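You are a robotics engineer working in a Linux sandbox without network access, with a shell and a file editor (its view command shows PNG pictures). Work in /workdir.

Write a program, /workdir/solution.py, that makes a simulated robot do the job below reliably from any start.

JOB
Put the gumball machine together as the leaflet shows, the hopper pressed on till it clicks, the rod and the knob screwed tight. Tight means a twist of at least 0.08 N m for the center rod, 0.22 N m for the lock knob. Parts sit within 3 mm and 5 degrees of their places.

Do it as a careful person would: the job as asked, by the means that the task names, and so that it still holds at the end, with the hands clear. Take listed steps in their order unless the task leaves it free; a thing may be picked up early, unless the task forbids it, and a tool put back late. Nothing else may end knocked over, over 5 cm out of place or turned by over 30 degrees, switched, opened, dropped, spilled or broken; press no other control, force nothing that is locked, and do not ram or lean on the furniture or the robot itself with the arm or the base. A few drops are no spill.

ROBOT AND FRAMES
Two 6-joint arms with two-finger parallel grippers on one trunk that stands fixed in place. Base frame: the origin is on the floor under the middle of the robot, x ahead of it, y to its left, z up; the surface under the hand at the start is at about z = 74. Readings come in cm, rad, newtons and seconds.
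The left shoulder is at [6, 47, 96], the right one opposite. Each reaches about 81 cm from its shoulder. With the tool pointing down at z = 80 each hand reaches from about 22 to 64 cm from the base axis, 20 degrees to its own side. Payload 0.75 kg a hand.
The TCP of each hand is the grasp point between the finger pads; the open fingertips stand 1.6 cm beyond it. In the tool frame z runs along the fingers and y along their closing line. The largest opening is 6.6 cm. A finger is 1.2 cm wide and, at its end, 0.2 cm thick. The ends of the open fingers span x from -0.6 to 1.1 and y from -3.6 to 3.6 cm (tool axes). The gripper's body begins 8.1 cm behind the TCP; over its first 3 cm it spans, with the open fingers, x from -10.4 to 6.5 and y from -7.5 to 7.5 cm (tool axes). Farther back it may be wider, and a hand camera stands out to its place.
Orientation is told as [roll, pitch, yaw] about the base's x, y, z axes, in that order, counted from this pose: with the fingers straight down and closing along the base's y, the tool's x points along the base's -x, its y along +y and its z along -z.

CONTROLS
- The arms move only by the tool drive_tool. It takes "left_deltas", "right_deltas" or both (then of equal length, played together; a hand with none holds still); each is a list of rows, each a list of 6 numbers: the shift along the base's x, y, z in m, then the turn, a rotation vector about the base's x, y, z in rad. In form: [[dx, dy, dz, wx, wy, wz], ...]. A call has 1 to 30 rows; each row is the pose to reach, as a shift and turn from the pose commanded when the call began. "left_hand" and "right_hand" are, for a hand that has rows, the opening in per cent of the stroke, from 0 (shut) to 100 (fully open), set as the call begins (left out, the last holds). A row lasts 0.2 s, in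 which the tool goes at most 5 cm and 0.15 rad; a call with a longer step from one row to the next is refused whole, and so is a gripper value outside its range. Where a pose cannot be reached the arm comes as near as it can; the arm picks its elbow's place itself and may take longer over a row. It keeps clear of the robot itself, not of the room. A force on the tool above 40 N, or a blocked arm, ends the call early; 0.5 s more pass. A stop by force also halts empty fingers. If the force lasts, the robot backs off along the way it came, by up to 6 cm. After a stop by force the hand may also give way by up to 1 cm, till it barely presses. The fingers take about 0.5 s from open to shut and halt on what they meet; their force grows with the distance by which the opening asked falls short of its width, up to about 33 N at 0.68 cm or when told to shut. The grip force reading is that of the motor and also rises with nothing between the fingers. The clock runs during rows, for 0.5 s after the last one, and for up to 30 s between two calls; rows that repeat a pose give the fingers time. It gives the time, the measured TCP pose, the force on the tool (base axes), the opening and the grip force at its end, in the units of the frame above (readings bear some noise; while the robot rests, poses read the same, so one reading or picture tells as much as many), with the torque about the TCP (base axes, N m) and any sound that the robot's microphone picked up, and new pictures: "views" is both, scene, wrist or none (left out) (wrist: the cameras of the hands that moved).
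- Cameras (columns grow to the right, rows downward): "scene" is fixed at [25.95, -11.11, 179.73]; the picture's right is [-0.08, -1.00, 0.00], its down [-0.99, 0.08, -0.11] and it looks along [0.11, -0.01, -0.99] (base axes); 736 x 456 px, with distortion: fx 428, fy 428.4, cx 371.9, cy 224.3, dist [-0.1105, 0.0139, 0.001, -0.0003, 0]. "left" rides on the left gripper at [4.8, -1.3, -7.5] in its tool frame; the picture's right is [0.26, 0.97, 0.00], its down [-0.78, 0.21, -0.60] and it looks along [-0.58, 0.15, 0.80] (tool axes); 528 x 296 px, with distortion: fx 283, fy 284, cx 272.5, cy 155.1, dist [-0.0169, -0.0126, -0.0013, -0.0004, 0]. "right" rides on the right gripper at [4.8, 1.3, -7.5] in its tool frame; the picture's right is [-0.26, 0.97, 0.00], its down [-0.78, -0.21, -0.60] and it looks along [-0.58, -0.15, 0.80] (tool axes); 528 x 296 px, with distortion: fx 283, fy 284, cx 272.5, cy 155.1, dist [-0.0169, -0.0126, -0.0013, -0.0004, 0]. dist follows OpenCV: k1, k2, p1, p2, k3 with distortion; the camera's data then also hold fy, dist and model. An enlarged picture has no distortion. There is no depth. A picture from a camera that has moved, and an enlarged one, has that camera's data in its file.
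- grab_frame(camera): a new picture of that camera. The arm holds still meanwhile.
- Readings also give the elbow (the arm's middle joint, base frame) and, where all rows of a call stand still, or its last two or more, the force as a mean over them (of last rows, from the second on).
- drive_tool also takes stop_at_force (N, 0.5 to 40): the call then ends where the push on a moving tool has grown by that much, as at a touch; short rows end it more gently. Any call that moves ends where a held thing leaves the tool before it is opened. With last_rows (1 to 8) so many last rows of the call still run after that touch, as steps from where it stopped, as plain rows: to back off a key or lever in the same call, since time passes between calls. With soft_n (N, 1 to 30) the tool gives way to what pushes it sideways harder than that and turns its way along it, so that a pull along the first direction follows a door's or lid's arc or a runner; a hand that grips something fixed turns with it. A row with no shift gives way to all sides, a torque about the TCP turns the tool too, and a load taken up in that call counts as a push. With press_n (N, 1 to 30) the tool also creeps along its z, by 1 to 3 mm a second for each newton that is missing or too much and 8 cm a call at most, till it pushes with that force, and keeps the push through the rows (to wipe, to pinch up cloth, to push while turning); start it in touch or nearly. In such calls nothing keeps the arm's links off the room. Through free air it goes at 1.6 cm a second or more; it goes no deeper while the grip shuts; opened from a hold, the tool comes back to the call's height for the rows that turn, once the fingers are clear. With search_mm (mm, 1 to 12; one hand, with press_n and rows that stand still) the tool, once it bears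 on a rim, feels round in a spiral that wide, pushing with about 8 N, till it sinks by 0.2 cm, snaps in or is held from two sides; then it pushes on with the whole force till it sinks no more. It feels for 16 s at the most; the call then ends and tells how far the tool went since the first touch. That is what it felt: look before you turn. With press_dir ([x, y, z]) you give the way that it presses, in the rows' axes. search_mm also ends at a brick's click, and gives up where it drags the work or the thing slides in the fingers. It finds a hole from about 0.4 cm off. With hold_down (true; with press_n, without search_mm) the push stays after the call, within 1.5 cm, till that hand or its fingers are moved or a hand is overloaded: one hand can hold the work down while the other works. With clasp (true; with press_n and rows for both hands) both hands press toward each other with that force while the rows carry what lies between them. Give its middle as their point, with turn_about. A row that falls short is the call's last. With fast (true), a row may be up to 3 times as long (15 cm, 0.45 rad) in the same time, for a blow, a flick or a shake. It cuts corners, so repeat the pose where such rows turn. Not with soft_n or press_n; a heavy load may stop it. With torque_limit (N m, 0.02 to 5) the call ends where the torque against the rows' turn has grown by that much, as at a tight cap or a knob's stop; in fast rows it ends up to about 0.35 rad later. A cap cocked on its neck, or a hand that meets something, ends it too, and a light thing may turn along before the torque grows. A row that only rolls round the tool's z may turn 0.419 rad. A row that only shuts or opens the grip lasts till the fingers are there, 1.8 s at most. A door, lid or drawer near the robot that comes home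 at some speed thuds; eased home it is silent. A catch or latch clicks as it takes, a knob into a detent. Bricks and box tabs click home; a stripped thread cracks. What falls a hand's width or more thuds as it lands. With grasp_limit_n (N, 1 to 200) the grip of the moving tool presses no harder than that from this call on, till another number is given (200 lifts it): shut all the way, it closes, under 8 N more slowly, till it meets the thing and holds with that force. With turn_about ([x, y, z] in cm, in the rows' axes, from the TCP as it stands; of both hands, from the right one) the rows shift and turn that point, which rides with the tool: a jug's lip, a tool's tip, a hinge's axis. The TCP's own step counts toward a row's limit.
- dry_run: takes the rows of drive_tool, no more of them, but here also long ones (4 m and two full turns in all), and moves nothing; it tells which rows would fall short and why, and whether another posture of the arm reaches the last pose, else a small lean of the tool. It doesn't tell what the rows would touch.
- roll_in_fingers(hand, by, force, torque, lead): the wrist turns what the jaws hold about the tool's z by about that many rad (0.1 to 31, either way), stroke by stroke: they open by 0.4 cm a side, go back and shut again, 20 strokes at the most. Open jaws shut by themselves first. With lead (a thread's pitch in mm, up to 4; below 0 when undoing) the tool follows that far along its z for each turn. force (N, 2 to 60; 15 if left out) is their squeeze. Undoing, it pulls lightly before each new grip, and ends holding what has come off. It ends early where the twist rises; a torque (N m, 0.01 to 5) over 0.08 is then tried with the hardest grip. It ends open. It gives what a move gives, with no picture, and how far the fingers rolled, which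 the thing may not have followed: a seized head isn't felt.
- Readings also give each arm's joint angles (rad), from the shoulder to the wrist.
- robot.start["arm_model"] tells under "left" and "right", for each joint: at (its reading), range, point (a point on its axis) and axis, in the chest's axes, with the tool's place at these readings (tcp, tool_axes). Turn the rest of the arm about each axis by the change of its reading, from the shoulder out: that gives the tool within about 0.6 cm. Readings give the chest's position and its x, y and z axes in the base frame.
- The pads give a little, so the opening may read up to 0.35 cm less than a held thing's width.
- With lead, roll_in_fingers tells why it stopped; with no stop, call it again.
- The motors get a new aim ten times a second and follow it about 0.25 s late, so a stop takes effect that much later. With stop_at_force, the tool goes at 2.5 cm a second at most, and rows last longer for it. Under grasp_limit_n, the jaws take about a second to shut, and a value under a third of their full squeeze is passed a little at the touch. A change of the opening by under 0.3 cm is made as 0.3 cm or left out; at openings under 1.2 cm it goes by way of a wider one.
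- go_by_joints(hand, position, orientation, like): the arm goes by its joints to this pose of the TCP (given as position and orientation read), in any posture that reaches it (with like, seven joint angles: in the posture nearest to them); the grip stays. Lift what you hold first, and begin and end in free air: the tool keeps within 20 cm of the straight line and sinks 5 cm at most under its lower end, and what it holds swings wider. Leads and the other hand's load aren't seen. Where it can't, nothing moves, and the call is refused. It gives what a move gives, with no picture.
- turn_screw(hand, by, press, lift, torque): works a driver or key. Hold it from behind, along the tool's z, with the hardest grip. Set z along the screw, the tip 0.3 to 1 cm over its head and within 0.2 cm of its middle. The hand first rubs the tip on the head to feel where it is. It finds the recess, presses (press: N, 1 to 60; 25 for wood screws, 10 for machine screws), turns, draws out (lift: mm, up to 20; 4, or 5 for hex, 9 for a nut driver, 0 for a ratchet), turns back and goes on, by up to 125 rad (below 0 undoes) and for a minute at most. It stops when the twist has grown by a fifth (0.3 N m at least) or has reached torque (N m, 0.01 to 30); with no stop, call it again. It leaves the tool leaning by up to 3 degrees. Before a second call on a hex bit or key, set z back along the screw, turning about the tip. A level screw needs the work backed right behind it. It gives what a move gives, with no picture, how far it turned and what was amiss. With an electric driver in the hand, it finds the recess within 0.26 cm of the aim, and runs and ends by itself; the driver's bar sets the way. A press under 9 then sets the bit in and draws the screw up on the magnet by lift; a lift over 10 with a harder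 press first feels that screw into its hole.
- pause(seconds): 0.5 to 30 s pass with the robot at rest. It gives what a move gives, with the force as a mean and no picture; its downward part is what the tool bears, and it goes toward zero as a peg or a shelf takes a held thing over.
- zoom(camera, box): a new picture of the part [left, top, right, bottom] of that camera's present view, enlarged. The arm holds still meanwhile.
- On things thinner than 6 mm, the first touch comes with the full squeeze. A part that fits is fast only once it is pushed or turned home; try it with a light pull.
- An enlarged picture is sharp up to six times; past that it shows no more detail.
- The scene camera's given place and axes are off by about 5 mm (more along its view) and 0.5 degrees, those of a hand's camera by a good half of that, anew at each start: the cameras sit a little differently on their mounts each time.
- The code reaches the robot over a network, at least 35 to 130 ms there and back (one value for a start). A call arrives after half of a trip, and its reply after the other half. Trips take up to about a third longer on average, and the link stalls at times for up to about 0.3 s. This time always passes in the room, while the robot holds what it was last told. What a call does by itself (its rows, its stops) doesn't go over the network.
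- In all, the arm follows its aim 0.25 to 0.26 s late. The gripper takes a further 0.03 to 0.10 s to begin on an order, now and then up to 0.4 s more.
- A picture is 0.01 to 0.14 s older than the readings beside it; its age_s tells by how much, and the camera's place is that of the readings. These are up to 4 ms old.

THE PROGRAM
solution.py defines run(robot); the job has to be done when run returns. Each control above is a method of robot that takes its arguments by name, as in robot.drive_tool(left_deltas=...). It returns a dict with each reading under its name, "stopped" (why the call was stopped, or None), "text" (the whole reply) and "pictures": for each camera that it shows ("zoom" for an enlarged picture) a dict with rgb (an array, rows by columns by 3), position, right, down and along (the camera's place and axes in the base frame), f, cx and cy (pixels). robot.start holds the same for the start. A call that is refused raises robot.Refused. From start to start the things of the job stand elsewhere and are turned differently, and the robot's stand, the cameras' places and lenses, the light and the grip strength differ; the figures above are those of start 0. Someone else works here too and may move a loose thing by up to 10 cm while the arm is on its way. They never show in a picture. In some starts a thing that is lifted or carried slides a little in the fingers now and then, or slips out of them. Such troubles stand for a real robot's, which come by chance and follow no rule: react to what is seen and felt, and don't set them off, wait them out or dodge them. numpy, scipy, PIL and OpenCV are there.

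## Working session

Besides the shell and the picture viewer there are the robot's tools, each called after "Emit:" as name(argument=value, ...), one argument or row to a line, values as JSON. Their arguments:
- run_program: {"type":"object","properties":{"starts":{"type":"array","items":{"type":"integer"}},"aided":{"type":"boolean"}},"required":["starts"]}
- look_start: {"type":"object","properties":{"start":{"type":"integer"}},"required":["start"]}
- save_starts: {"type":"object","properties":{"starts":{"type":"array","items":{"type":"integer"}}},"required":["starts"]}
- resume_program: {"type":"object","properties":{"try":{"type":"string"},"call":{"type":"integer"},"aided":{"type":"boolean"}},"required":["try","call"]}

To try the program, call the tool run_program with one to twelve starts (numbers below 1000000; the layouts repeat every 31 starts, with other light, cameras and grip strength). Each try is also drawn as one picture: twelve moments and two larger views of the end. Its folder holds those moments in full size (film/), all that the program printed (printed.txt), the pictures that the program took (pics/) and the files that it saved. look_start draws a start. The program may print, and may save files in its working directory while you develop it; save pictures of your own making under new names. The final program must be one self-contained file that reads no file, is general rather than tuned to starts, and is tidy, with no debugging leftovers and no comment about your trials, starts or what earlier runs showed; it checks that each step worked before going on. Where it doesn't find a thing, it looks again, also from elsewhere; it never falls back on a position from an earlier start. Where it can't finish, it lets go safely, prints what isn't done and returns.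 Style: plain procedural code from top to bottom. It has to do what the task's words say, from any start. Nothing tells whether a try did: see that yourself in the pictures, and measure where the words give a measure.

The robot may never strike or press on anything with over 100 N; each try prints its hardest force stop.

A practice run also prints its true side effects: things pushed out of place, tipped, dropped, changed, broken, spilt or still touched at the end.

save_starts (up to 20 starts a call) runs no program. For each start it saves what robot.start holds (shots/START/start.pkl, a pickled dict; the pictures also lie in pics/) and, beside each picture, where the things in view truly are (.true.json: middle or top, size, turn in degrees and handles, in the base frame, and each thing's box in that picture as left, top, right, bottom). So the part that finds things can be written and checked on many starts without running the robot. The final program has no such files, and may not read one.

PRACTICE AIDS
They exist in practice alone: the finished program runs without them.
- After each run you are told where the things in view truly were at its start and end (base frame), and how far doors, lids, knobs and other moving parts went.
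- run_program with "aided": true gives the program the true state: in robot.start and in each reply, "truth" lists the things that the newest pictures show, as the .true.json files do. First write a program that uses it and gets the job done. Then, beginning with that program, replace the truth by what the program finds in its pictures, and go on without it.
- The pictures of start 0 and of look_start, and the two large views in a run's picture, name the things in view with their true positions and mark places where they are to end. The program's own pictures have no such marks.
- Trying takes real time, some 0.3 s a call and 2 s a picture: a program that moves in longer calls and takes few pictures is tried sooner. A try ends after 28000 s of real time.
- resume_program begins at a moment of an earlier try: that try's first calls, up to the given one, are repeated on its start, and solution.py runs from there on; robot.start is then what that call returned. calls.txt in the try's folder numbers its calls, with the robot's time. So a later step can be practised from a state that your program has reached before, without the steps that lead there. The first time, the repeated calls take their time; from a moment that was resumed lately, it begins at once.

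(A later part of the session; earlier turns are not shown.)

```bash
cd /workdir; cat src/a_geometry.py src/b_parts.py
```

```text
"""Puts the gumball machine together.

Every part has a small 3-D model. The edges of these models are matched in the pictures, and one Kalman filter
keeps the places of the parts, the hands and the cameras. Lengths are in cm, angles in rad.
"""
import cv2
import numpy as np
from scipy.spatial import ConvexHull
from scipy.spatial.transform import Rotation

HANDS = ("left", "right")
TABLE_Z = 74.0
UP = np.array([0.0, 0.0, 1.0])
PLAIN, RED, BLACK, STEEL, GOLD, WHITE, BLUE, GLASS, FINGER = range(9)


# ---------------------------------------------------------------- poses (4 x 4 matrices)

def turn(vector):
    return cv2.Rodrigues(np.array(vector, float))[0]


def turn_vector(rot):
    return Rotation.from_matrix(rot).as_rotvec()


def pose(place=(0, 0, 0), rot=None, yaw=0.0):
    out = np.eye(4)
    out[:3, :3] = turn([0, 0, yaw]) if rot is None else rot
    out[:3, 3] = place
    return out


def inverse(t):
    return pose(-t[:3, :3].T @ t[:3, 3], t[:3, :3].T)


def apply(t, points):
    return np.asarray(points, float) @ t[:3, :3].T + t[:3, 3]


def twist(step, pivot=np.zeros(3)):
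    """The motion that turns by step[3:] about the pivot and then shifts by step[:3]."""
    rot = turn(step[3:])
    return pose(pivot - rot @ pivot + step[:3], rot)


def difference(a, b):
    """The shift and the turn that lead from pose b to pose a."""
    return np.r_[a[:3, 3] - b[:3, 3], turn_vector(a[:3, :3] @ b[:3, :3].T)]


def yaw_of(t):
    return float(np.arctan2(t[1, 0] - t[0, 1], t[0, 0] + t[1, 1]))


def tilt_of(t):
    return float(np.arccos(np.clip(t[2, 2], -1, 1)))


def wrap(angle, period=2 * np.pi):
    return (angle + period / 2) % period - period / 2


def length(vector):
    return float(np.linalg.norm(vector))


def ramp(value, zero, one):
    return np.clip((value - zero) / (one - zero), 0, 1)


# ---------------------------------------------------------------- the arms

SHOULDER = {"left": np.array([6.0, 47.0, 96.0]), "right": np.array([6.0, -47.0, 96.0])}
LINKS = np.array([[0, 0, 0], [6, 0, 30], [0, 0, 30], [0, 0, 0], [0, 0, 0], [0, 0, 20.0]])
AXES = np.array([[0, 0, 1], [0, 1, 0], [0, 1, 0], [0, 0, 1], [0, 1, 0], [0, 0, 1.0]])
DOWN = np.diag([-1.0, 1, -1])


def forward(hand, joints):
    """The tool's pose at these joint angles, and how it shifts and turns with each of them."""
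    rot, place, axes, places = np.eye(3), SHOULDER[hand], [], []
    for angle, axis, link in zip(joints, AXES, LINKS):
        axes.append(rot @ axis)
        places.append(place)
        rot = rot @ turn(axis * angle)
        place = place + rot @ link
    return pose(place, rot), np.vstack([np.cross(axes, place - np.array(places)).T, np.array(axes).T])


def wrist_of(hand, tool):
    return tool[:3, 3] - LINKS[5, 2] * tool[:3, 2] - SHOULDER[hand]


def joints_for(hand, tool):
    wrist = wrist_of(hand, tool)
    upper, fore, span = length(LINKS[1]), length(LINKS[2]), length(wrist)
    crook = np.arctan2(LINKS[1, 0], LINKS[1, 2])
    bend = np.arccos(np.clip((span ** 2 - upper ** 2 - fore ** 2) / (2 * upper * fore), -1, 1))
    heading = np.arctan2(wrist[1], wrist[0])
    pitch = np.arctan2(length(wrist[:2]), wrist[2]) - np.arctan2(fore * np.sin(bend), upper + fore * np.cos(bend))
    m = (turn([0, 0, heading]) @ turn([0, pitch + bend, 0])).T @ tool[:3, :3]
    return np.array([heading, pitch - crook, bend + crook, np.arctan2(m[1, 2], m[0, 2]),
                     np.arccos(np.clip(m[2, 2], -1, 1)), np.arctan2(m[2, 1], -m[2, 0])])


def read_pose(reply, hand):
    return pose(reply[hand + "_position"], Rotation.from_euler("xyz", reply[hand + "_orientation"]).as_matrix() @ DOWN)


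# ---------------------------------------------------------------- meshes

def loft(loops, colour, closed=False):
    """A solid through counter-clockwise loops of equal length, listed bottom, outside, top."""
    loops = np.array(loops, float)
    count, n = loops.shape[:2]
    faces = [[k * n + i, k * n + (i + 1) % n, (k + 1) % count * n + (i + 1) % n, (k + 1) % count * n + i]
             for k in range(count - (not closed)) for i in range(n)]
    if not closed:
        faces += [list(range(n - 1, -1, -1)), list(range((count - 1) * n, count * n))]
    return {"points": loops.reshape(-1, 3), "faces": faces, "colours": [colour] * len(faces)}


def lathe(profile, colour, closed=False, sides=40):
    angles = np.arange(sides) * 2 * np.pi / sides
    return loft([[(r * np.cos(a), r * np.sin(a), z) for a in angles] for r, z in profile], colour, closed)


def prism(outline, low, high, colour):
    return loft([[(x, y, z) for x, y in outline] for z in (low, high)], colour)


def rectangle(x0, x1, y0, y1, z):
    return [(x0, y0, z), (x1, y0, z), (x1, y1, z), (x0, y1, z)]


def block(x0, x1, y0, y1, low, high, colour):
    return loft([rectangle(x0, x1, y0, y1, z) for z in (low, high)], colour)


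def oblong(x, y, z, cut):
    """A level rectangle of these half sizes with its corners cut."""
    return [(a, b, z) for a, b in [(x, cut - y), (x, y - cut), (x - cut, y), (cut - x, y),
                                   (-x, y - cut), (-x, cut - y), (cut - x, -y), (x - cut, -y)]]


def moved(piece, t):
    return dict(piece, points=apply(t, piece["points"]))


def mesh(*pieces):
    """Joins pieces and lists their face normals and their edges with the two faces at each."""
    points, faces, colours = np.zeros((0, 3)), [], []
    for piece in pieces:
        faces += [np.array(face) + len(points) for face in piece["faces"]]
        points = np.vstack([points, piece["points"]])
        colours += piece["colours"]
    normals = np.array([np.cross(points[f], points[np.roll(f, -1)]).sum(0) for f in faces])
    normals /= np.linalg.norm(normals, axis=1, keepdims=True) + 1e-12
    owner = {(a, b): k for k, f in enumerate(faces) for a, b in zip(f, np.roll(f, -1))}
    edges = np.array([(a, b, k, owner[b, a]) for (a, b), k in owner.items() if a < b])
    middle = (points.min(0) + points.max(0)) / 2
    return {"points": points, "faces": faces, "normals": normals, "edges": edges, "colours": np.array(colours),
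            "first": np.array([f[0] for f in faces]), "middle": middle,
            "radius": np.linalg.norm(points - middle, axis=1).max(),
            "sharp": (normals[edges[:, 2]] * normals[edges[:, 3]]).sum(1) < 0.8}


# ---------------------------------------------------------------- the parts (origin in the middle of the foot)

def base_mesh():
    out, inner, slot, floor, rail = 5.2, 4.62, 2.29, 4.19, 4.73
    walls = [(slot, -out), (out, -out), (out, out), (-out, out), (-out, -out), (-slot, -out), (-slot, -inner),
             (-inner, -inner), (-inner, inner), (inner, inner), (inner, -inner), (slot, -inner)]
    return mesh(loft([oblong(6.4, 6.4, 0.05, 0.15), oblong(6.4, 6.4, 0.92, 0.15), oblong(6.21, 6.21, 1.11, 0.1)], RED),
                block(-out, out, -out, out, 1.11, floor, RED), prism(walls, floor, 9.0, RED),
                block(-slot, slot, -out, -inner, floor, 4.48, RED),
                block(2.75, 2.98, -1.41, 3.0, floor, rail, RED), block(-2.98, -2.75, -1.41, 3.0, floor, rail, RED),
                block(-2.05, 2.05, -2.05, -1.82, floor, rail, RED), block(-2.05, 2.05, 3.29, 3.51, floor, rail, RED),
                block(-1.5, 1.5, -5.75, -out, 1.4, 3.85, STEEL))


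def cup_mesh():
    return mesh(loft([oblong(2.5, 2.4, 0, 0.15), oblong(2.5, 2.4, 3.8, 0.15), oblong(2.29, 2.19, 3.8, 0.05),
                      oblong(2.29, 2.19, 0.2, 0.05)], BLACK))


def mechanism_mesh():
    half = [(2.8, -0.74), (2.8, -0.39), (2.17, -0.39), (2.17, 0.39), (2.75, 0.39), (2.75, 1.53)]
    return mesh(prism(half + [(-x, y) for x, y in half[::-1]], 0, 4.5, STEEL),
                block(-1.67, 1.67, -2.04, -1.28, 1.47, 2.06, GOLD), block(-1.28, 1.28, -0.7, -0.48, 4.4, 4.51, BLACK))


def hopper_mesh():
    return mesh(block(-5.2, 5.2, -5.2, 5.2, 0.55, 1.08, RED), block(-4.5, 4.5, -4.5, 4.5, 0, 0.55, RED),
                lathe([(3.62, 1.08), (3.9, 1.08), (3.9, 2.6), (3.75, 2.93), (3.62, 2.93)], RED, True),
                lathe([(0.48, 1.08), (0.48, 3.67)], RED, sides=16), lathe([(0.3, 3.67), (0.3, 5.0)], STEEL, sides=16))


def wheel_mesh():
    return mesh(lathe([(3.04, 0), (3.4, 0), (3.4, 0.89), (3.04, 0.89)], WHITE, True),
                lathe([(0.55, 0), (1.07, 0), (1.07, 2.5), (0.55, 2.5)], WHITE, True, 24),
                *[moved(block(1.0, 3.06, -0.2, 0.2, 0, 0.89, WHITE), pose(yaw=k * np.pi / 3)) for k in range(6)])


def plate_mesh():
    angles = np.linspace(0, 0.99, 6)
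    blade = [(3.4 * np.cos(a), 3.4 * np.sin(a)) for a in angles] + [(1.5 * np.cos(a), 1.5 * np.sin(a)) for a in angles[::-1]]
    return mesh(lathe([(1.22, 0), (1.7, 0), (1.7, 1.6), (1.22, 1.6)], BLUE, True, 32),
                *[moved(prism(blade, 0, 0.34, BLUE), pose(yaw=k * 2 * np.pi / 3)) for k in range(3)])


def rod_mesh():
    return mesh(lathe([(0.8, 0), (0.8, 7.0)], STEEL, sides=6), lathe([(0.3, 7.0), (0.3, 11.0)], STEEL, sides=16))


def stand_mesh():
    return mesh(loft([oblong(2.6, 2.6, 0, 0.08), oblong(2.6, 2.6, 2.5, 0.08), oblong(1.04, 1.04, 2.5, 0.01),
                      oblong(1.04, 1.04, 0.4, 0.01)], BLACK))


def globe_mesh():
    ball = [(5.95 * np.cos(a), 4.7 + 5.95 * np.sin(a)) for a in np.linspace(-0.7, 0.78, 13)]
    return mesh(lathe([(4.0, 0), (4.3, 0)] + ball + [(3.85, 9.6), (3.6, 9.6)], GLASS, True, 48))


def ring_mesh():
    return mesh(lathe([(4.0, 0), (4.4, 0), (4.4, 1.2), (3.32, 1.2), (3.32, 0.78), (4.0, 0.78)], BLACK, True, 48))


def lid_mesh():
    return mesh(lathe([(0.39, 0), (4.85, 0), (4.85, 0.25), (4.38, 0.96), (1.585, 1.79), (1.585, 3.1), (0.39, 3.1)],
                      RED, True, 48))


def knob_mesh():
    return mesh(lathe([(1.39, 0), (1.39, 1.4), (1.22, 1.75), (0.61, 2.1)], GOLD, sides=24))


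def finger_mesh(opening, whole):
    """Both fingers in the tool's frame: their wedges alone, or whole."""
    sections = [(-3.3, -2.24, 1.46, 0.5, 2.33), (1.5, -0.5, 0.5, 0.0, 0.16)]
    if whole:
        sections = [(-6.2, -3.3, 2.7, 0.8, 2.9), (-5.2, -3.0, 2.8, 0.7, 2.9), (-4.0, -2.55, 2.2, 0.58, 2.6)] + sections
    spans = lambda side, near, far: sorted((side * (opening / 2 + near), side * (opening / 2 + far)))
    return mesh(*[loft([rectangle(TIP_X + x0, TIP_X + x1, *spans(side, near, far), z) for z, x0, x1, near, far in sections], FINGER)
                  for side in (1, -1)])


TIP_X = 0.35
MESHES = {"base": base_mesh(), "cup": cup_mesh(), "mechanism": mechanism_mesh(), "hopper": hopper_mesh(),
          "wheel": wheel_mesh(), "plate": plate_mesh(), "rod": rod_mesh(), "globe": globe_mesh(), "ring": ring_mesh(),
          "lid": lid_mesh(), "knob": knob_mesh(), "stand": stand_mesh()}
```

```bash
cd /workdir; cat src/c_pictures.py src/d_filter.py
```

```text
# ---------------------------------------------------------------- pictures

SHADES = np.array([[170, 170, 170], [130, 25, 30], [35, 35, 35], [170, 170, 170], [170, 130, 40], [170, 170, 170],
                   [35, 70, 130], [170, 170, 170], [25, 25, 25]], np.float32)


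def camera_pose(picture):
    u, _, vt = np.linalg.svd(np.array([picture["right"], picture["down"], picture["along"]], float).T)
    return pose(picture["position"], u @ vt)


def make_view(picture, camera):
    """A picture without distortion, with its lens and with how much each pixel looks like each material."""
    rgb, f, cx, cy = picture["rgb"], picture["f"], picture["cx"], picture["cy"]
    if picture.get("dist") is not None:
        lens = np.array([[f, 0, cx], [0, picture.get("fy", f), cy], [0, 0, 1.0]])
        plain = np.array([[f, 0, cx], [0, f, cy], [0, 0, 1.0]])
        maps = cv2.initUndistortRectifyMap(lens, np.array(picture["dist"], float), None, plain, rgb.shape[1::-1], cv2.CV_32FC1)
        rgb = cv2.remap(rgb, *maps, cv2.INTER_CUBIC, borderMode=cv2.BORDER_REPLICATE)
    image = cv2.GaussianBlur(rgb.astype(np.float32), (0, 0), 0.8)
    r, g, b = image.transpose(2, 0, 1)
    gold = ramp((g - b) / (g + b + 20), 0.16, 0.3)
    red = ramp((r - g) / (r + g + 20), 0.08, 0.22) * (1 - gold)
    blue = ramp((b - r) / (b + r + 20), 0.08, 0.25)
    grey, bright = 1 - np.maximum(np.maximum(red, gold), blue), image.max(2)
    black, anything = grey * ramp(bright, 135, 85), np.ones_like(r)
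    looks = np.array([anything, red, black, anything, gold, grey * ramp(bright, 35, 70), blue, anything, black])
    return {"rgb": rgb, "image": image, "looks": looks, "camera": camera, "pose": camera_pose(picture), "f": f,
            "centre": np.array([cx, cy], float), "size": np.array(rgb.shape[1::-1])}


def pixels(view, points):
    local = apply(inverse(view["pose"]), points)
    return local[..., :2] / np.maximum(local[..., 2:], 0.3) * view["f"] + view["centre"]


def on_level(view, uv, z):
    """Where the rays through these pixels meet the level z."""
    flat = (np.asarray(uv, float) - view["centre"]) / view["f"]
    ray = np.concatenate([flat, np.ones(flat.shape[:-1] + (1,))], -1) @ view["pose"][:3, :3].T
    return view["pose"][:3, 3] + ray * (z - view["pose"][2, 3]) / ray[..., 2:]


def render(view, things):
    """Which face shows at each pixel (0: none), and each face's plane, normal, material and thing."""
    width, height = view["size"]
    nearness, index = np.zeros((height, width), np.float32), np.zeros((height, width), np.int32)
    planes, normals, colours, owners = [np.zeros((1, 3))], [np.zeros((1, 3))], [[PLAIN]], [[-1]]
    count, (cx, cy), f = 1, view["centre"], view["f"]
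    xs, ys = np.arange(width, dtype=np.float32), np.arange(height, dtype=np.float32)[:, None]
    to_pixels = np.array([[1 / f, 0, -cx / f], [0, 1 / f, -cy / f], [0, 0, 1]])
    for number, (shape, place) in enumerate(things):
        local = inverse(view["pose"]) @ place
        points, normal = apply(local, shape["points"]), shape["normals"] @ local[:3, :3].T
        offset = (normal * points[shape["first"]]).sum(1)
        plane = normal / np.minimum(offset, -1e-6)[:, None] @ to_pixels
        uv = np.clip(points[:, :2] / np.maximum(points[:, 2:], 0.3) * f + view["centre"], -3e4, 3e4)
        fine = np.round(uv * 16).astype(np.int32)
        for k in np.flatnonzero((offset < -1e-3) & (shape["colours"] != GLASS)):
            face = shape["faces"][k]
            x0, y0, w, h = cv2.boundingRect(fine[face] >> 4)
            x1, y1, x0, y0 = min(x0 + w + 1, width), min(y0 + h + 1, height), max(x0, 0), max(y0, 0)
            if x1 <= x0 or y1 <= y0:
                continue
            mask = np.zeros((y1 - y0, x1 - x0), np.uint8)
            cv2.fillPoly(mask, [fine[face] - np.int32([x0 * 16, y0 * 16])], 1, shift=4)
            a, b, c = plane[k].tolist()
            near = np.minimum(a * xs[x0:x1] + (b * ys[y0:y1] + c), 1 / max(points[face, 2].min(), 0.3))
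            mask = mask.view(bool) & (near > nearness[y0:y1, x0:x1])
            nearness[y0:y1, x0:x1][mask] = near[mask]
            index[y0:y1, x0:x1][mask] = count + k
        count += len(plane)
        planes.append(plane)
        normals.append(normal)
        colours.append(shape["colours"])
        owners.append([number] * len(plane))
    return {"index": index, "nearness": nearness, "planes": np.vstack(planes), "normals": np.vstack(normals),
            "colours": np.concatenate(colours), "owners": np.concatenate(owners)}


def edge_normals(view, points, ways):
    way = pixels(view, points + 0.01 * ways) - pixels(view, points)
    return way[:, ::-1] * [1, -1] / (np.linalg.norm(way, axis=1, keepdims=True) + 1e-9)


def edge_samples(view, shape, place, others, margin=5):
    """Points on the edges of a thing that the camera should see, with their directions and the materials beside them."""
    drawn = render(view, [(shape, place)] + others)
    points = apply(place, shape["points"])
    facing = ((shape["normals"] @ place[:3, :3].T) * (view["pose"][:3, 3] - points[shape["first"]])).sum(1) > 0
    a, b, f1, f2 = shape["edges"].T
    glass = shape["colours"][0] == GLASS
    edges = np.flatnonzero((facing[f1] != facing[f2]) | (shape["sharp"] & (facing[f1] | glass)))
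    corners = pixels(view, points)
    sizes = np.minimum(np.linalg.norm(corners[a[edges]] - corners[b[edges]], axis=1), 2000)
    sizes /= np.clip(sizes.sum() / 500, 2, 5)
    ends = np.cumsum(sizes)
    marks = np.arange(0.5, ends[-1])
    which = np.searchsorted(ends, marks)
    share, edges = 1 - (ends[which] - marks) / sizes[which], edges[which]
    ways = points[b[edges]] - points[a[edges]]
    points = points[a[edges]] + ways * share[:, None]
    ways /= np.linalg.norm(ways, axis=1, keepdims=True)
    uv, depth = pixels(view, points), apply(inverse(view["pose"]), points)[:, 2]
    keep = ((uv > 5) & (uv < view["size"] - 6)).all(1) & (depth > 2)
    uv, normals = np.clip(uv, 5, view["size"] - 6), edge_normals(view, points, ways)
    at = lambda picture, spots: picture[tuple(np.round(spots).astype(int).T[::-1])]
    sides = [at(drawn["index"], uv + side * normals) for side in (-2, 2)]
    gaps = [1 / np.maximum((drawn["planes"][s, :2] * uv).sum(1) + drawn["planes"][s, 2], 1e-4) - depth for s in sides]
    colours = np.column_stack([drawn["colours"][s] for s in sides])
    cover = np.where(drawn["owners"][drawn["index"]] > 0, drawn["nearness"], 0).astype(np.float32)
    keep &= np.minimum(*gaps) > -0.25
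    keep &= at(cv2.erode(drawn["nearness"], np.ones((3, 3), np.uint8)), uv) * (depth - 0.25) < 1
    keep &= at(cv2.dilate(cover, np.ones((2 * margin + 1,) * 2, np.uint8)), uv) * (depth - 0.6) < 1
    keep &= (((drawn["normals"][sides[0]] * drawn["normals"][sides[1]]).sum(1) < 0.85) | (np.abs(gaps[0] - gaps[1]) > 0.2)
             | (colours[:, 0] != colours[:, 1]) | glass)
    keep &= ~np.isin(colours, (BLACK, FINGER)).all(1) | (colours == BLACK).all(1)
    return {"points": points[keep], "ways": ways[keep], "colours": colours[keep], "edges": edges[keep], "share": share[keep]}


def edge_merit(view, colours, before, after, step):
    """How well each colour step (0 to 1) suits an edge with these materials at the pixels before and after it."""
    spot = lambda uv: np.clip(uv + 0.5, 0, view["size"] - 1).astype(int).T[::-1]
    (v0, u0), (v1, u1) = spot(before), spot(after)
    looks = view["looks"][colours[:, 0], v0, u0] * view["looks"][colours[:, 1], v1, u1]
    if step is None:
        step = view["image"][v1, u1] - view["image"][v0, u0]
    else:
        step = step.swapaxes(0, 1)
    size = np.sqrt((step * step).sum(-1))
    wrong = (step * (SHADES[colours[:, 1]] - SHADES[colours[:, 0]])).sum(-1) < 0
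    half = np.where(colours[:, 0] == colours[:, 1], 10, np.where(SHADES[colours[:, 0], 1] == SHADES[colours[:, 1], 1], 12, 30))
    return (size / (size + half) * (0.1 + 0.9 * looks) * (1 - 0.8 * wrong)).T


def match_edges(view, edges, width):
    """For each edge point: its normal, how far along that the picture's edge lies, and the merit of the match."""
    uv, normals = pixels(view, edges["points"]), edge_normals(view, edges["points"], edges["ways"])
    reach = int(2.5 * width) + 2
    line = uv[:, None] + np.arange(-reach - 1, reach + 2)[None, :, None] * normals[:, None]
    shade = 0
    for side in (-1.5, 0, 1.5):
        spots = (line + side * (normals[:, ::-1] * [1, -1])[:, None]).astype(np.float32)
        shade = shade + cv2.remap(view["image"], spots[..., 0], spots[..., 1], cv2.INTER_LINEAR, borderMode=cv2.BORDER_REPLICATE) / 3
    step, line = shade[:, 2:] - shade[:, :-2], line[:, 1:-1]
    size, offsets = np.linalg.norm(step, axis=2), np.arange(-reach, reach + 1)
    merit = edge_merit(view, edges["colours"], line - 2.5 * normals[:, None], line + 2.5 * normals[:, None], step * 1.6)
    merit = merit[:, 1:-1] * (size[:, 1:-1] > size[:, :-2]) * (size[:, 1:-1] >= size[:, 2:])
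    merit *= np.exp(-0.5 * (offsets[1:-1] / width) ** 2)
    rows, best = np.arange(len(uv)), merit.argmax(1)
    a, b, c = (size[rows, best + k] for k in range(3))
    return normals, offsets[best + 1] + np.clip((a - c) / (2 * (a - 2 * b + c) - 1e-6), -0.5, 0.5), merit[rows, best]


def pixel_rates(view, points, normals, pivot):
    """How far each point's image moves along its normal for a small shift and turn about the pivot."""
    local = apply(inverse(view["pose"]), points)
    rate = np.column_stack([normals, -(normals * local[:, :2]).sum(1) / local[:, 2]]) * view["f"] / local[:, 2:]
    rate = rate @ view["pose"][:3, :3].T
    return np.hstack([rate, np.cross(points - pivot, rate)])


def shifted(edges, motion):
    return dict(edges, points=apply(motion, edges["points"]), ways=edges["ways"] @ motion[:3, :3].T)


def search_pose(view, edges, pivot, doubt):
    """A few distinct steps, drawn from the doubt about a thing's pose, that bring its edges near those in the picture."""
    few = slice(None, None, 1 + len(edges["points"]) // 130)
    points, colours = edges["points"][few], edges["colours"][few]
    uv, normals = pixels(view, points), edge_normals(view, points, edges["ways"][few])
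    root = np.linalg.cholesky(doubt)
    rates = np.stack([pixel_rates(view, points, np.tile(axis, (len(uv), 1)), pivot) for axis in np.eye(2)], 1) @ root
    _, spread, axes = np.linalg.svd(rates.reshape(-1, 6) / np.sqrt(len(uv)), full_matrices=False)
    rates, root = rates @ axes.T, root @ axes.T
    if spread[0] < 1.5:
        return [np.zeros(6)]
    gap = 2.0
    while np.prod(1 + 3 * spread / gap) > 1500:
        gap *= 1.2
    random = np.random.default_rng(0)
    draws = random.normal(size=(int(np.prod(1 + 3 * spread / gap) * 2) + 100, 6)) * 1.3 * np.minimum(spread / gap, 1)
    for narrowing in range(4):
        spots = uv[:, None] + (rates @ draws.T).transpose(0, 2, 1)
        merit = edge_merit(view, colours, spots - gap * normals[:, None], spots + gap * normals[:, None], None)
        order = np.argsort((draws ** 2).sum(1) / 250 - merit.mean(0))[:300]
        best = []
        while len(order) and len(best) < (8, 6, 4, 3)[narrowing]:
            best.append(draws[order[0]])
            order = order[np.linalg.norm((draws[order] - best[-1]) * spread, axis=1) > 1.5 * gap]
        draws = np.vstack([best] + [draw + random.normal(size=(60, 6)) * np.minimum(0.45 * gap / spread, 0.7) for draw in best])
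        gap = max(2.0, 0.6 * gap)
    return [root @ draw for draw in best]


def refine_pose(view, edges, pivot, doubt, step, widths):
    """Fits edge points to the picture. Gives the step, what the picture tells about it, and the merit of the fit."""
    for width in widths:
        now = shifted(edges, twist(step, pivot))
        normals, offsets, merit = match_edges(view, now, width)
        rates = pixel_rates(view, now["points"], normals, pivot + step[:3])
        blur = 0.02 * view["f"] / length(pivot - view["pose"][:3, 3])
        weights = merit / (0.15 * width ** 2 + blur ** 2) * min(1, 40 / len(merit))
        told = rates.T @ (rates * weights[:, None])
        pull = rates.T @ (weights * offsets) + told @ step
        step = np.linalg.solve(told + np.linalg.inv(doubt), pull)
    return {"step": step, "told": told, "pull": pull, "merit": merit.mean(), "count": len(merit),
            "surprise": step @ np.linalg.solve(doubt, step)}


def fit_pose(view, shape, place, doubt, others):
    """Where a thing lies in a picture, as a step about its middle from the expected place; None if it is out of sight."""
    pivot = apply(place, shape["middle"])
    edges = edge_samples(view, shape, place, others)
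    if len(edges["points"]) < 15:
        return None
    fits = [refine_pose(view, edges, pivot, doubt, step, (3, 3, 2, 2, 1.5)) for step in search_pose(view, edges, pivot, doubt)]
    step = max(fits, key=lambda fit: fit["merit"] - fit["surprise"] / 250)["step"]
    edges = edge_samples(view, shape, twist(step, pivot) @ place, others)
    if len(edges["points"]) < 15:
        return None
    return refine_pose(view, shifted(edges, inverse(twist(step, pivot))), pivot, doubt, step, (2, 2, 1.5, 1.5, 1.5))


# ---------------------------------------------------------------- the filter: frames that hang on one another

FRAMES = ["table", "scene", "left", "right", "left eye", "right eye", "left joints", "right joints"] + list(MESHES)
SLOT = {name: slice(6 * k, 6 * k + 6) for k, name in enumerate(FRAMES)}
SAG = np.array([0.07, 0.07, 0.07, 0.0035, 0.0035, 0.0035])


def new_world(robot):
    start = robot.start
    world = {"robot": robot, "reply": start, "parent": {}, "local": {}, "doubt": np.eye(6 * len(FRAMES)) * 1e-8,
             "offsets": {}, "read": {}, "mount": {}, "aim": {}, "bias": {}, "way": {}, "lens": {}, "held": {}}
    set_frame(world, "table", None, pose([0, 0, TABLE_Z]), [0, 0, 0.15, 0, 0, 0])
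    set_frame(world, "scene", None, camera_pose(start["pictures"]["scene"]), [0.5, 0.5, 1.0, 0.009, 0.009, 0.009])
    for hand in HANDS:
        world["read"][hand] = read_pose(start, hand)
        world["aim"][hand] = joints_for(hand, pose(start[hand + "_position"], DOWN))
        world["mount"][hand] = inverse(world["read"][hand]) @ camera_pose(start["pictures"][hand])
        world["offsets"][hand], world["bias"][hand], world["way"][hand] = np.zeros((3, 6))
        loosen(world, hand + " joints", [0.008, 0.012, 0.012, 0.035, 0.035, 0.05])
        set_frame(world, hand, None, pose(), SAG)
        set_frame(world, hand + " eye", hand, world["mount"][hand], [0.35, 0.35, 0.35, 0.005, 0.005, 0.005])
    for camera, picture in start["pictures"].items():
        world["lens"][camera] = dict(picture, size=np.array(picture["rgb"].shape[1::-1]))
    return world


def set_frame(world, name, parent, local, spread):
    world["parent"][name], world["local"][name] = parent, local
    world["doubt"][SLOT[name]] = 0
    world["doubt"][:, SLOT[name]] = 0
    loosen(world, name, spread)


def loosen(world, name, spread):
    world["doubt"][SLOT[name], SLOT[name]] += np.diag(np.square(spread) + 1e-8)


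def arm_state(world, hand):
    """The tool's pose with the joints' zero errors put right, and how it changes with them."""
    joints = joints_for(hand, world["read"][hand])
    true, rates = forward(hand, joints + world["offsets"][hand])
    return true @ inverse(forward(hand, joints)[0]) @ world["read"][hand], rates


def placed(world, name):
    parent, local = world["parent"][name], world["local"][name]
    if name in HANDS:
        return arm_state(world, name)[0] @ local
    return local if parent is None else placed(world, parent) @ local


def rates_of(world, name, pivot):
    """How a frame shifts at the pivot, and turns, with each number of the filter's state."""
    rates = np.zeros((6, 6 * len(FRAMES)))
    while name is not None:
        place = placed(world, name)
        carry = np.eye(6)
        carry[:3, 3:] = np.cross(np.eye(3), pivot - place[:3, 3]).T
        rates[:, SLOT[name]] = carry @ np.kron(np.eye(2), place[:3, :3])
        if name in HANDS:
            rates[:, SLOT[name + " joints"]] = carry @ arm_state(world, name)[1]
        name = world["parent"][name]
    return rates


def learn(world, rates, told, pull):
    """Takes in a measurement of rates @ state, given by its information matrix and vector."""
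    gain = world["doubt"] @ rates.T @ np.linalg.inv(np.eye(len(told)) + told @ rates @ world["doubt"] @ rates.T)
    step = gain @ pull
    doubt = world["doubt"] - gain @ told @ rates @ world["doubt"]
    world["doubt"] = (doubt + doubt.T) / 2
    for name in world["local"]:
        world["local"][name] = world["local"][name] @ twist(step[SLOT[name]])
    for hand in HANDS:
        world["offsets"][hand] = world["offsets"][hand] + step[SLOT[hand + " joints"]]


def hang(world, name, parent):
    """Hangs a frame on another one, leaving its place and what is known about that as they are."""
    place = placed(world, name)
    change = np.eye(6 * len(FRAMES))
    change[SLOT[name]] = np.kron(np.eye(2), place[:3, :3].T) @ (rates_of(world, name, place[:3, 3])
                                                               - rates_of(world, parent, place[:3, 3]))
    world["doubt"] = change @ world["doubt"] @ change.T
    world["parent"][name], world["local"][name] = parent, inverse(placed(world, parent)) @ place


def note_reading(world, hand, reading):
    """Takes in a new reading of a hand's pose; the farther it has moved, the less is known of its sag."""
    step = difference(reading, world["read"][hand])
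    world["read"][hand] = reading
    kept = np.exp(-(length(step[:3]) + 20 * length(step[3:])) / 25)
    world["local"][hand] = twist(kept * difference(world["local"][hand], pose()))
    world["doubt"][SLOT[hand]] *= kept
    world["doubt"][:, SLOT[hand]] *= kept
    loosen(world, hand, SAG * np.sqrt(1 - kept ** 2))


def call(world, control, **arguments):
    reply = getattr(world["robot"], control)(**arguments)
    if "right_position" in reply:
        world["reply"] = reply
        for hand in HANDS:
            note_reading(world, hand, read_pose(reply, hand))
    return reply


# ---------------------------------------------------------------- looking

def eye_of(camera):
    return camera if camera == "scene" else camera + " eye"


def opening(world, hand):
    return world["reply"][hand + "_gripper_width"]


def snap(world, camera, points=None):
    """A new picture, enlarged on these points if any are given."""
    if points is None:
        view = make_view(call(world, "grab_frame", camera=camera)["pictures"][camera], camera)
    else:
        view = make_view(call(world, "zoom", camera=camera, box=box_round(world, camera, points))["pictures"]["zoom"], camera)
    if camera in HANDS:
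        note_reading(world, camera, view["pose"] @ inverse(world["mount"][camera]))
    view["pose"] = placed(world, eye_of(camera))
    return view


def box_round(world, camera, points):
    lens = world["lens"][camera]
    local = apply(inverse(placed(world, eye_of(camera))), points)
    flat = local[:, :2] / np.maximum(local[:, 2:], 1)
    uv = np.clip(flat * (1 + lens["dist"][0] * np.minimum((flat ** 2).sum(1, keepdims=True), 1)) * lens["f"]
                 + [lens["cx"], lens["cy"]], 0, lens["size"])
    half = lens["size"] / 2 * np.clip(((uv.max(0) - uv.min(0) + 16) / lens["size"]).max(), 1 / 6, 0.98)
    middle = np.clip((uv.min(0) + uv.max(0)) / 2, half, lens["size"] - half)
    return [int(value) for value in np.r_[middle - half, middle + half]]


def outline(world, name, extra=0.0):
    """Points all round a part, pushed outward by the extra distance."""
    shape = MESHES[name]
    spokes = shape["points"][::1 + len(shape["points"]) // 100] - shape["middle"]
    return apply(placed(world, name), shape["middle"] + spokes * (1 + extra / np.linalg.norm(spokes, axis=1, keepdims=True)))


def in_the_way(world, view, name, shape, place):
    """The other things that show near a thing in a picture."""
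    things = [(MESHES[other], placed(world, other)) for other in MESHES if other != name and other in world["local"]]
    eye = view["pose"][:3, 3]

    def cone(thing):
        way = apply(thing[1], thing[0]["middle"]) - eye
        return way / length(way), np.arcsin(min(thing[0]["radius"] / length(way), 1))

    way, width = cone((shape, place))
    things = [thing for thing in things if np.arccos(np.clip(cone(thing)[0] @ way, -1, 1)) < cone(thing)[1] + width]
    return things + [(finger_mesh(opening(world, hand), True), placed(world, hand)) for hand in HANDS if hand != name]


def measure(world, view, name):
    """Fits a part, or a hand's fingers, to a picture, without changing what is known."""
    view["pose"], place = placed(world, eye_of(view["camera"])), placed(world, name)
    shape = finger_mesh(opening(world, name), False) if name in HANDS else MESHES[name]
    pivot = apply(place, shape["middle"])
    rates = rates_of(world, name, pivot) - rates_of(world, eye_of(view["camera"]), pivot)
    doubt = rates @ world["doubt"] @ rates.T + 1e-8 * np.eye(6)
    fit = fit_pose(view, shape, place, doubt, [] if name in HANDS else in_the_way(world, view, name, shape, place))
    return fit and dict(fit, rates=rates)


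def observe(world, view, name):
    """Learns from a picture where a thing is. Tells whether it was seen."""
    fit = measure(world, view, name)
    seen = fit is not None and fit["merit"] > LEAST_MERIT.get(name, 0.3) and fit["surprise"] < 40
    if seen:
        learn(world, fit["rates"], fit["told"], fit["pull"])
    return seen


LEAST_MERIT = {"globe": 0.15, "rod": 0.2}
```

```bash
cd /workdir; cat src/e_moving.py
```

```text
# ---------------------------------------------------------------- moving

SPAN = 59.7
FULL_OPENING = 6.6
SLACK = np.array([0.0035, 0.014, 0.008, 0.0045, 0.0045, 0.0045])
BACK_OFF = np.array([0.015, 0.05, 0.03, 0.03, 0.03, 0.03])
BODIES = {"base": (5.0, 5.0, 0.3, 9.0), "cup": (2.5, 2.4, 0, 3.8), "mechanism": (2.8, 1.9, 0, 4.5), "hopper": (5.2, 5.2, 0, 5.0),
          "wheel": (0, 0, 3.4, 2.5), "plate": (0, 0, 3.4, 1.6), "rod": (0, 0, 0.8, 11.0), "globe": (0, 0, 6.0, 9.6),
          "ring": (0, 0, 4.4, 1.2), "lid": (0, 0, 4.85, 3.1), "knob": (0, 0, 1.4, 2.1), "stand": (2.6, 2.6, 0, 2.5)}
PLINTH = (6.4, 6.4, 0, 1.1)
HAND_POINTS = np.vstack([np.mgrid[-3:3:3j, -7.5:7.5:7j, -12:-8.1:2j].reshape(3, -1).T,
                         np.mgrid[3:6.8:2j, -3.5:3.5:3j, -11:-7.3:2j].reshape(3, -1).T,
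                         np.mgrid[-10.4:-5:3j, -4:4:4j, -11:-8.1:2j].reshape(3, -1).T,
                         np.mgrid[-14:-11:2j, -4:4:4j, -16:-11:2j].reshape(3, -1).T,
                         np.mgrid[-4:4:3j, -4:4:3j, -26:-14:4j].reshape(3, -1).T])


class Trouble(Exception):
    pass


def hand_points(width):
    fingers = [(x, side * (width / 2 + y), z) for side in (1, -1) for z, x0, x1, thick in
               ((1.5, -0.15, 0.85, 0.2), (0, -0.7, 1.2, 0.85), (-1.6, -1.3, 1.5, 1.55), (-3.3, -1.9, 1.8, 2.3), (-5.3, -2.7, 3.2, 2.9))
               for x in (x0, x1) for y in (0, thick)]
    return np.vstack([HAND_POINTS, fingers])


def obstacles(world, without=()):
    """The things that stand in the room, each as its pose and the rounded box about it."""
    return [(placed(world, name), body) for name, body in list(BODIES.items()) + [("base", PLINTH)]
            if name in world["local"] and name not in without and world["parent"][name] not in HANDS]


def sideways_gap(thing, points):
    place, (x, y, radius, _) = thing
    local = np.abs((points[..., :2] - place[:2, 3]) @ turn([0, 0, yaw_of(place)])[:2, :2]) - [x, y]
    return np.linalg.norm(np.maximum(local, 0), axis=-1) + np.minimum(local.max(-1), 0) - radius


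def clearance(world, things, points):
    """The least distance from these points to the things and to what leans behind the parts."""
    gaps = [(world["back"] + 0.3 * (points[:, 2] - TABLE_Z) - points[:, 0]).min()]
    for thing in things:
        gaps.append(np.maximum(sideways_gap(thing, points), points[:, 2] - thing[0][2, 3] - thing[1][3]).min())
    return min(gaps)


def in_reach(hand, tool, span=SPAN):
    joints = joints_for(hand, tool)
    return 22 < length(wrist_of(hand, tool)) < span and abs(joints[3]) < 1.2 and 0.3 < joints[4] < 2.1 and abs(joints[5]) < 2.6


def heading(hand, point):
    return float(np.arctan2(point[1] - SHOULDER[hand][1], point[0] - SHOULDER[hand][0]))


def raised(t, height):
    return pose(UP * height) @ t


def joints_to(world, hand, goal):
    """The joint readings at which the tool truly is at the goal; a goal that is too far is drawn in."""
    goal = goal @ inverse(world["local"][hand])
    wrist = wrist_of(hand, goal)
    too_far = max(1 - np.sqrt(max((SPAN + 0.3) ** 2 - wrist[2] ** 2, 1)) / length(wrist[:2]), 0)
    return joints_for(hand, pose(-too_far * wrist * [1, 1, 0]) @ goal) - world["offsets"][hand]


def percent(width):
    return float(np.clip(100 * width / FULL_OPENING, 0, 100))


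def drive(world, hand, aims, width=None, **options):
    """Plays a list of joint aims as rows, with more rows put in where a step would be too long."""
    path = [world["aim"][hand]]
    for aim in aims:
        step = difference(forward(hand, aim)[0], forward(hand, path[-1])[0])
        path += list(np.linspace(path[-1], aim, 2 + int(max(length(step[:3]) / 4.5, length(step[3:]) / 0.135)))[1:])
    if width is not None:
        options[hand + "_hand"] = percent(width)
    for first in range(1, len(path), 22):
        start = forward(hand, world["aim"][hand])[0]
        rows = [(difference(forward(hand, aim)[0], start) * [0.01, 0.01, 0.01, 1, 1, 1]).tolist() for aim in path[first:first + 22]]
        reply = call(world, "drive_tool", **{hand + "_deltas": rows}, **options)
        world["aim"][hand] = path[first:first + 22][-1]
        if reply["stopped"]:
            resume_from_reading(world, hand)
            break
    return reply


def resume_from_reading(world, hand):
    world["aim"][hand] = joints_for(hand, world["read"][hand]) + world["bias"][hand]


def glide(world, hand, goals, pace=3.5, free=True, **options):
    """Goes along straight lines through the goals. Each joint is led by the slack that its friction makes."""
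    joints, here, aims = joints_for(hand, world["read"][hand]), placed(world, hand), []
    for goal in goals:
        step, first, last = difference(goal, here), joints_to(world, hand, here), joints_to(world, hand, goal)
        count = 1 + int(max(length(step[:3]) / pace, np.abs(last - first).max() / 0.12, length(step[3:]) / 0.12))
        shares = np.arange(1, count + 1) / count
        if goal is goals[-1]:
            shares = np.r_[shares[:-1], 1 - np.array([0.45, 0.15, 0, 0]) / count]
        for share in shares:
            rot = forward(hand, first + share * (last - first) + world["offsets"][hand])[0] @ world["local"][hand]
            after = joints_to(world, hand, pose(here[:3, 3] + share * step[:3], rot[:3, :3]))
            world["way"][hand] = np.where(np.abs(after - joints) > 0.002, np.sign(after - joints), world["way"][hand])
            joints = after
            aims.append(joints + world["bias"][hand] + SLACK * world["way"][hand])
        here = goal
    reply = drive(world, hand, aims, **options)
    if free and not reply["stopped"]:
        world["bias"][hand] = world["bias"][hand] + 0.8 * (joints - joints_for(hand, world["read"][hand]))
    return reply


def settle(world, hand, goal, point, tolerance, tries=8, scale=1.0):
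    """Brings a point of the tool close to where the goal has it, coming each time from above and from the same side."""
    for attempt in range(tries):
        joints = joints_to(world, hand, goal)
        way = np.where(joints_to(world, hand, raised(goal, -1)) - joints > 1e-3, 1.0, -1.0)
        way[[0, 3, 5]] = -1
        rest = joints + world["bias"][hand] + SLACK * way
        world["way"][hand] = way
        drive(world, hand, [rest - way * BACK_OFF * scale * share for share in (1, 1, 1, 0.6, 0.3, 0.1, 0, 0)])
        world["bias"][hand] = world["bias"][hand] + (0.9 if attempt == 0 else 0.5) * (joints - joints_for(hand, world["read"][hand]))
        miss = apply(placed(world, hand), point) - apply(goal, point)
        if length(miss[:2]) < tolerance and abs(miss[2]) < max(2 * tolerance, 0.12):
            return True
    return False


def carried_points(world, hand):
    """Points of a hand and of what it holds, in the tool's frame."""
    points = hand_points(opening(world, hand))
    if hand in world["held"]:
        points = np.vstack([points, apply(inverse(placed(world, hand)), outline(world, world["held"][hand]))])
    return points


def travel(world, hand, goal, **options):
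    """Goes up, over everything that stands on the way, and down to the goal."""
    here, points, things = placed(world, hand), carried_points(world, hand), obstacles(world)
    first, last = joints_to(world, hand, here), joints_to(world, hand, goal)
    height = min(here[2, 3], goal[2, 3])
    for share in np.linspace(0, 1, 25):
        place = here[:3, 3] + share * (goal[:3, 3] - here[:3, 3])
        spots = apply(pose(place * [1, 1, 0], forward(hand, first + share * (last - first))[0][:3, :3]), points)
        height = max(height, TABLE_Z + 2 - spots[:, 2].min())
        for thing in things:
            near = sideways_gap(thing, spots) < 2.5
            if near.any():
                height = max(height, thing[0][2, 3] + thing[1][3] + 2.2 - spots[near, 2].min())
    goals = [raised(end, height - end[2, 3]) for end in (here, goal) if end[2, 3] < height - 0.3]
    if here[2, 3] >= height - 0.3 and goals and length(difference(goal, here)[:2]) < 0.5:
        goals = []
    return glide(world, hand, goals + [goal], **options)


def park(world, hand):
    side = np.sign(SHOULDER[hand][1])
    goal = pose([30, 58 * side, 106], turn([0, 0, 0.4 * side]) @ DOWN)
    if length(difference(goal, placed(world, hand))[:3]) > 4:
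        glide(world, hand, [raised(placed(world, hand), max(104 - placed(world, hand)[2, 3], 0)), goal], pace=4.2)


def set_fingers(world, hand, width, rows=4, **options):
    return drive(world, hand, [world["aim"][hand]] * rows, width, **options)


def calibrate(world, hand):
    """Finds how the hand's camera sits, from the fingers in its own pictures."""
    for width in (FULL_OPENING, 3.0):
        set_fingers(world, hand, width)
        tips = [(x, y * (width / 2 + 2), z) for x, z in ((-1.5, 2), (2, -1)) for y in (1, -1)]
        observe(world, snap(world, hand, apply(placed(world, hand), tips)), hand)
    set_fingers(world, hand, FULL_OPENING)


def view_pose(world, hand, name, yaw):
    """A free pose from which the hand's camera has a part in view, with the hand turned as near to this yaw as it can."""
    middle, things, points = apply(placed(world, name), MESHES[name]["middle"]), obstacles(world), hand_points(FULL_OPENING)
    nearest = 13 + 1.3 * MESHES[name]["radius"]
    towards = heading(hand, middle)
    yaws = towards + np.linspace(-2.4, 2.4, 17)
    choices = [(abs(wrap(way - yaw)) + 3 * lean + extra / 6, way, lean, nearest + extra)
               for way in np.r_[yaw, yaws] for lean in (0, 0.15, 0.3, 0.45) for extra in (0, 3, 6, 10, 15)]
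    for _, way, lean, distance in sorted(choices):
        rot = turn([0, 0, way]) @ turn([0, -lean, 0]) @ DOWN
        tool = pose(middle - rot @ (world["mount"][hand][:3, 3] + distance * np.array([-0.47, -0.1 * world["mount"][hand][1, 3], 0.87])), rot)
        if in_reach(hand, tool, SPAN - 1) and clearance(world, things, apply(tool, points)) > 2.5:
            return tool
    raise Trouble(f"there is no place from which to look at the {name}")
```

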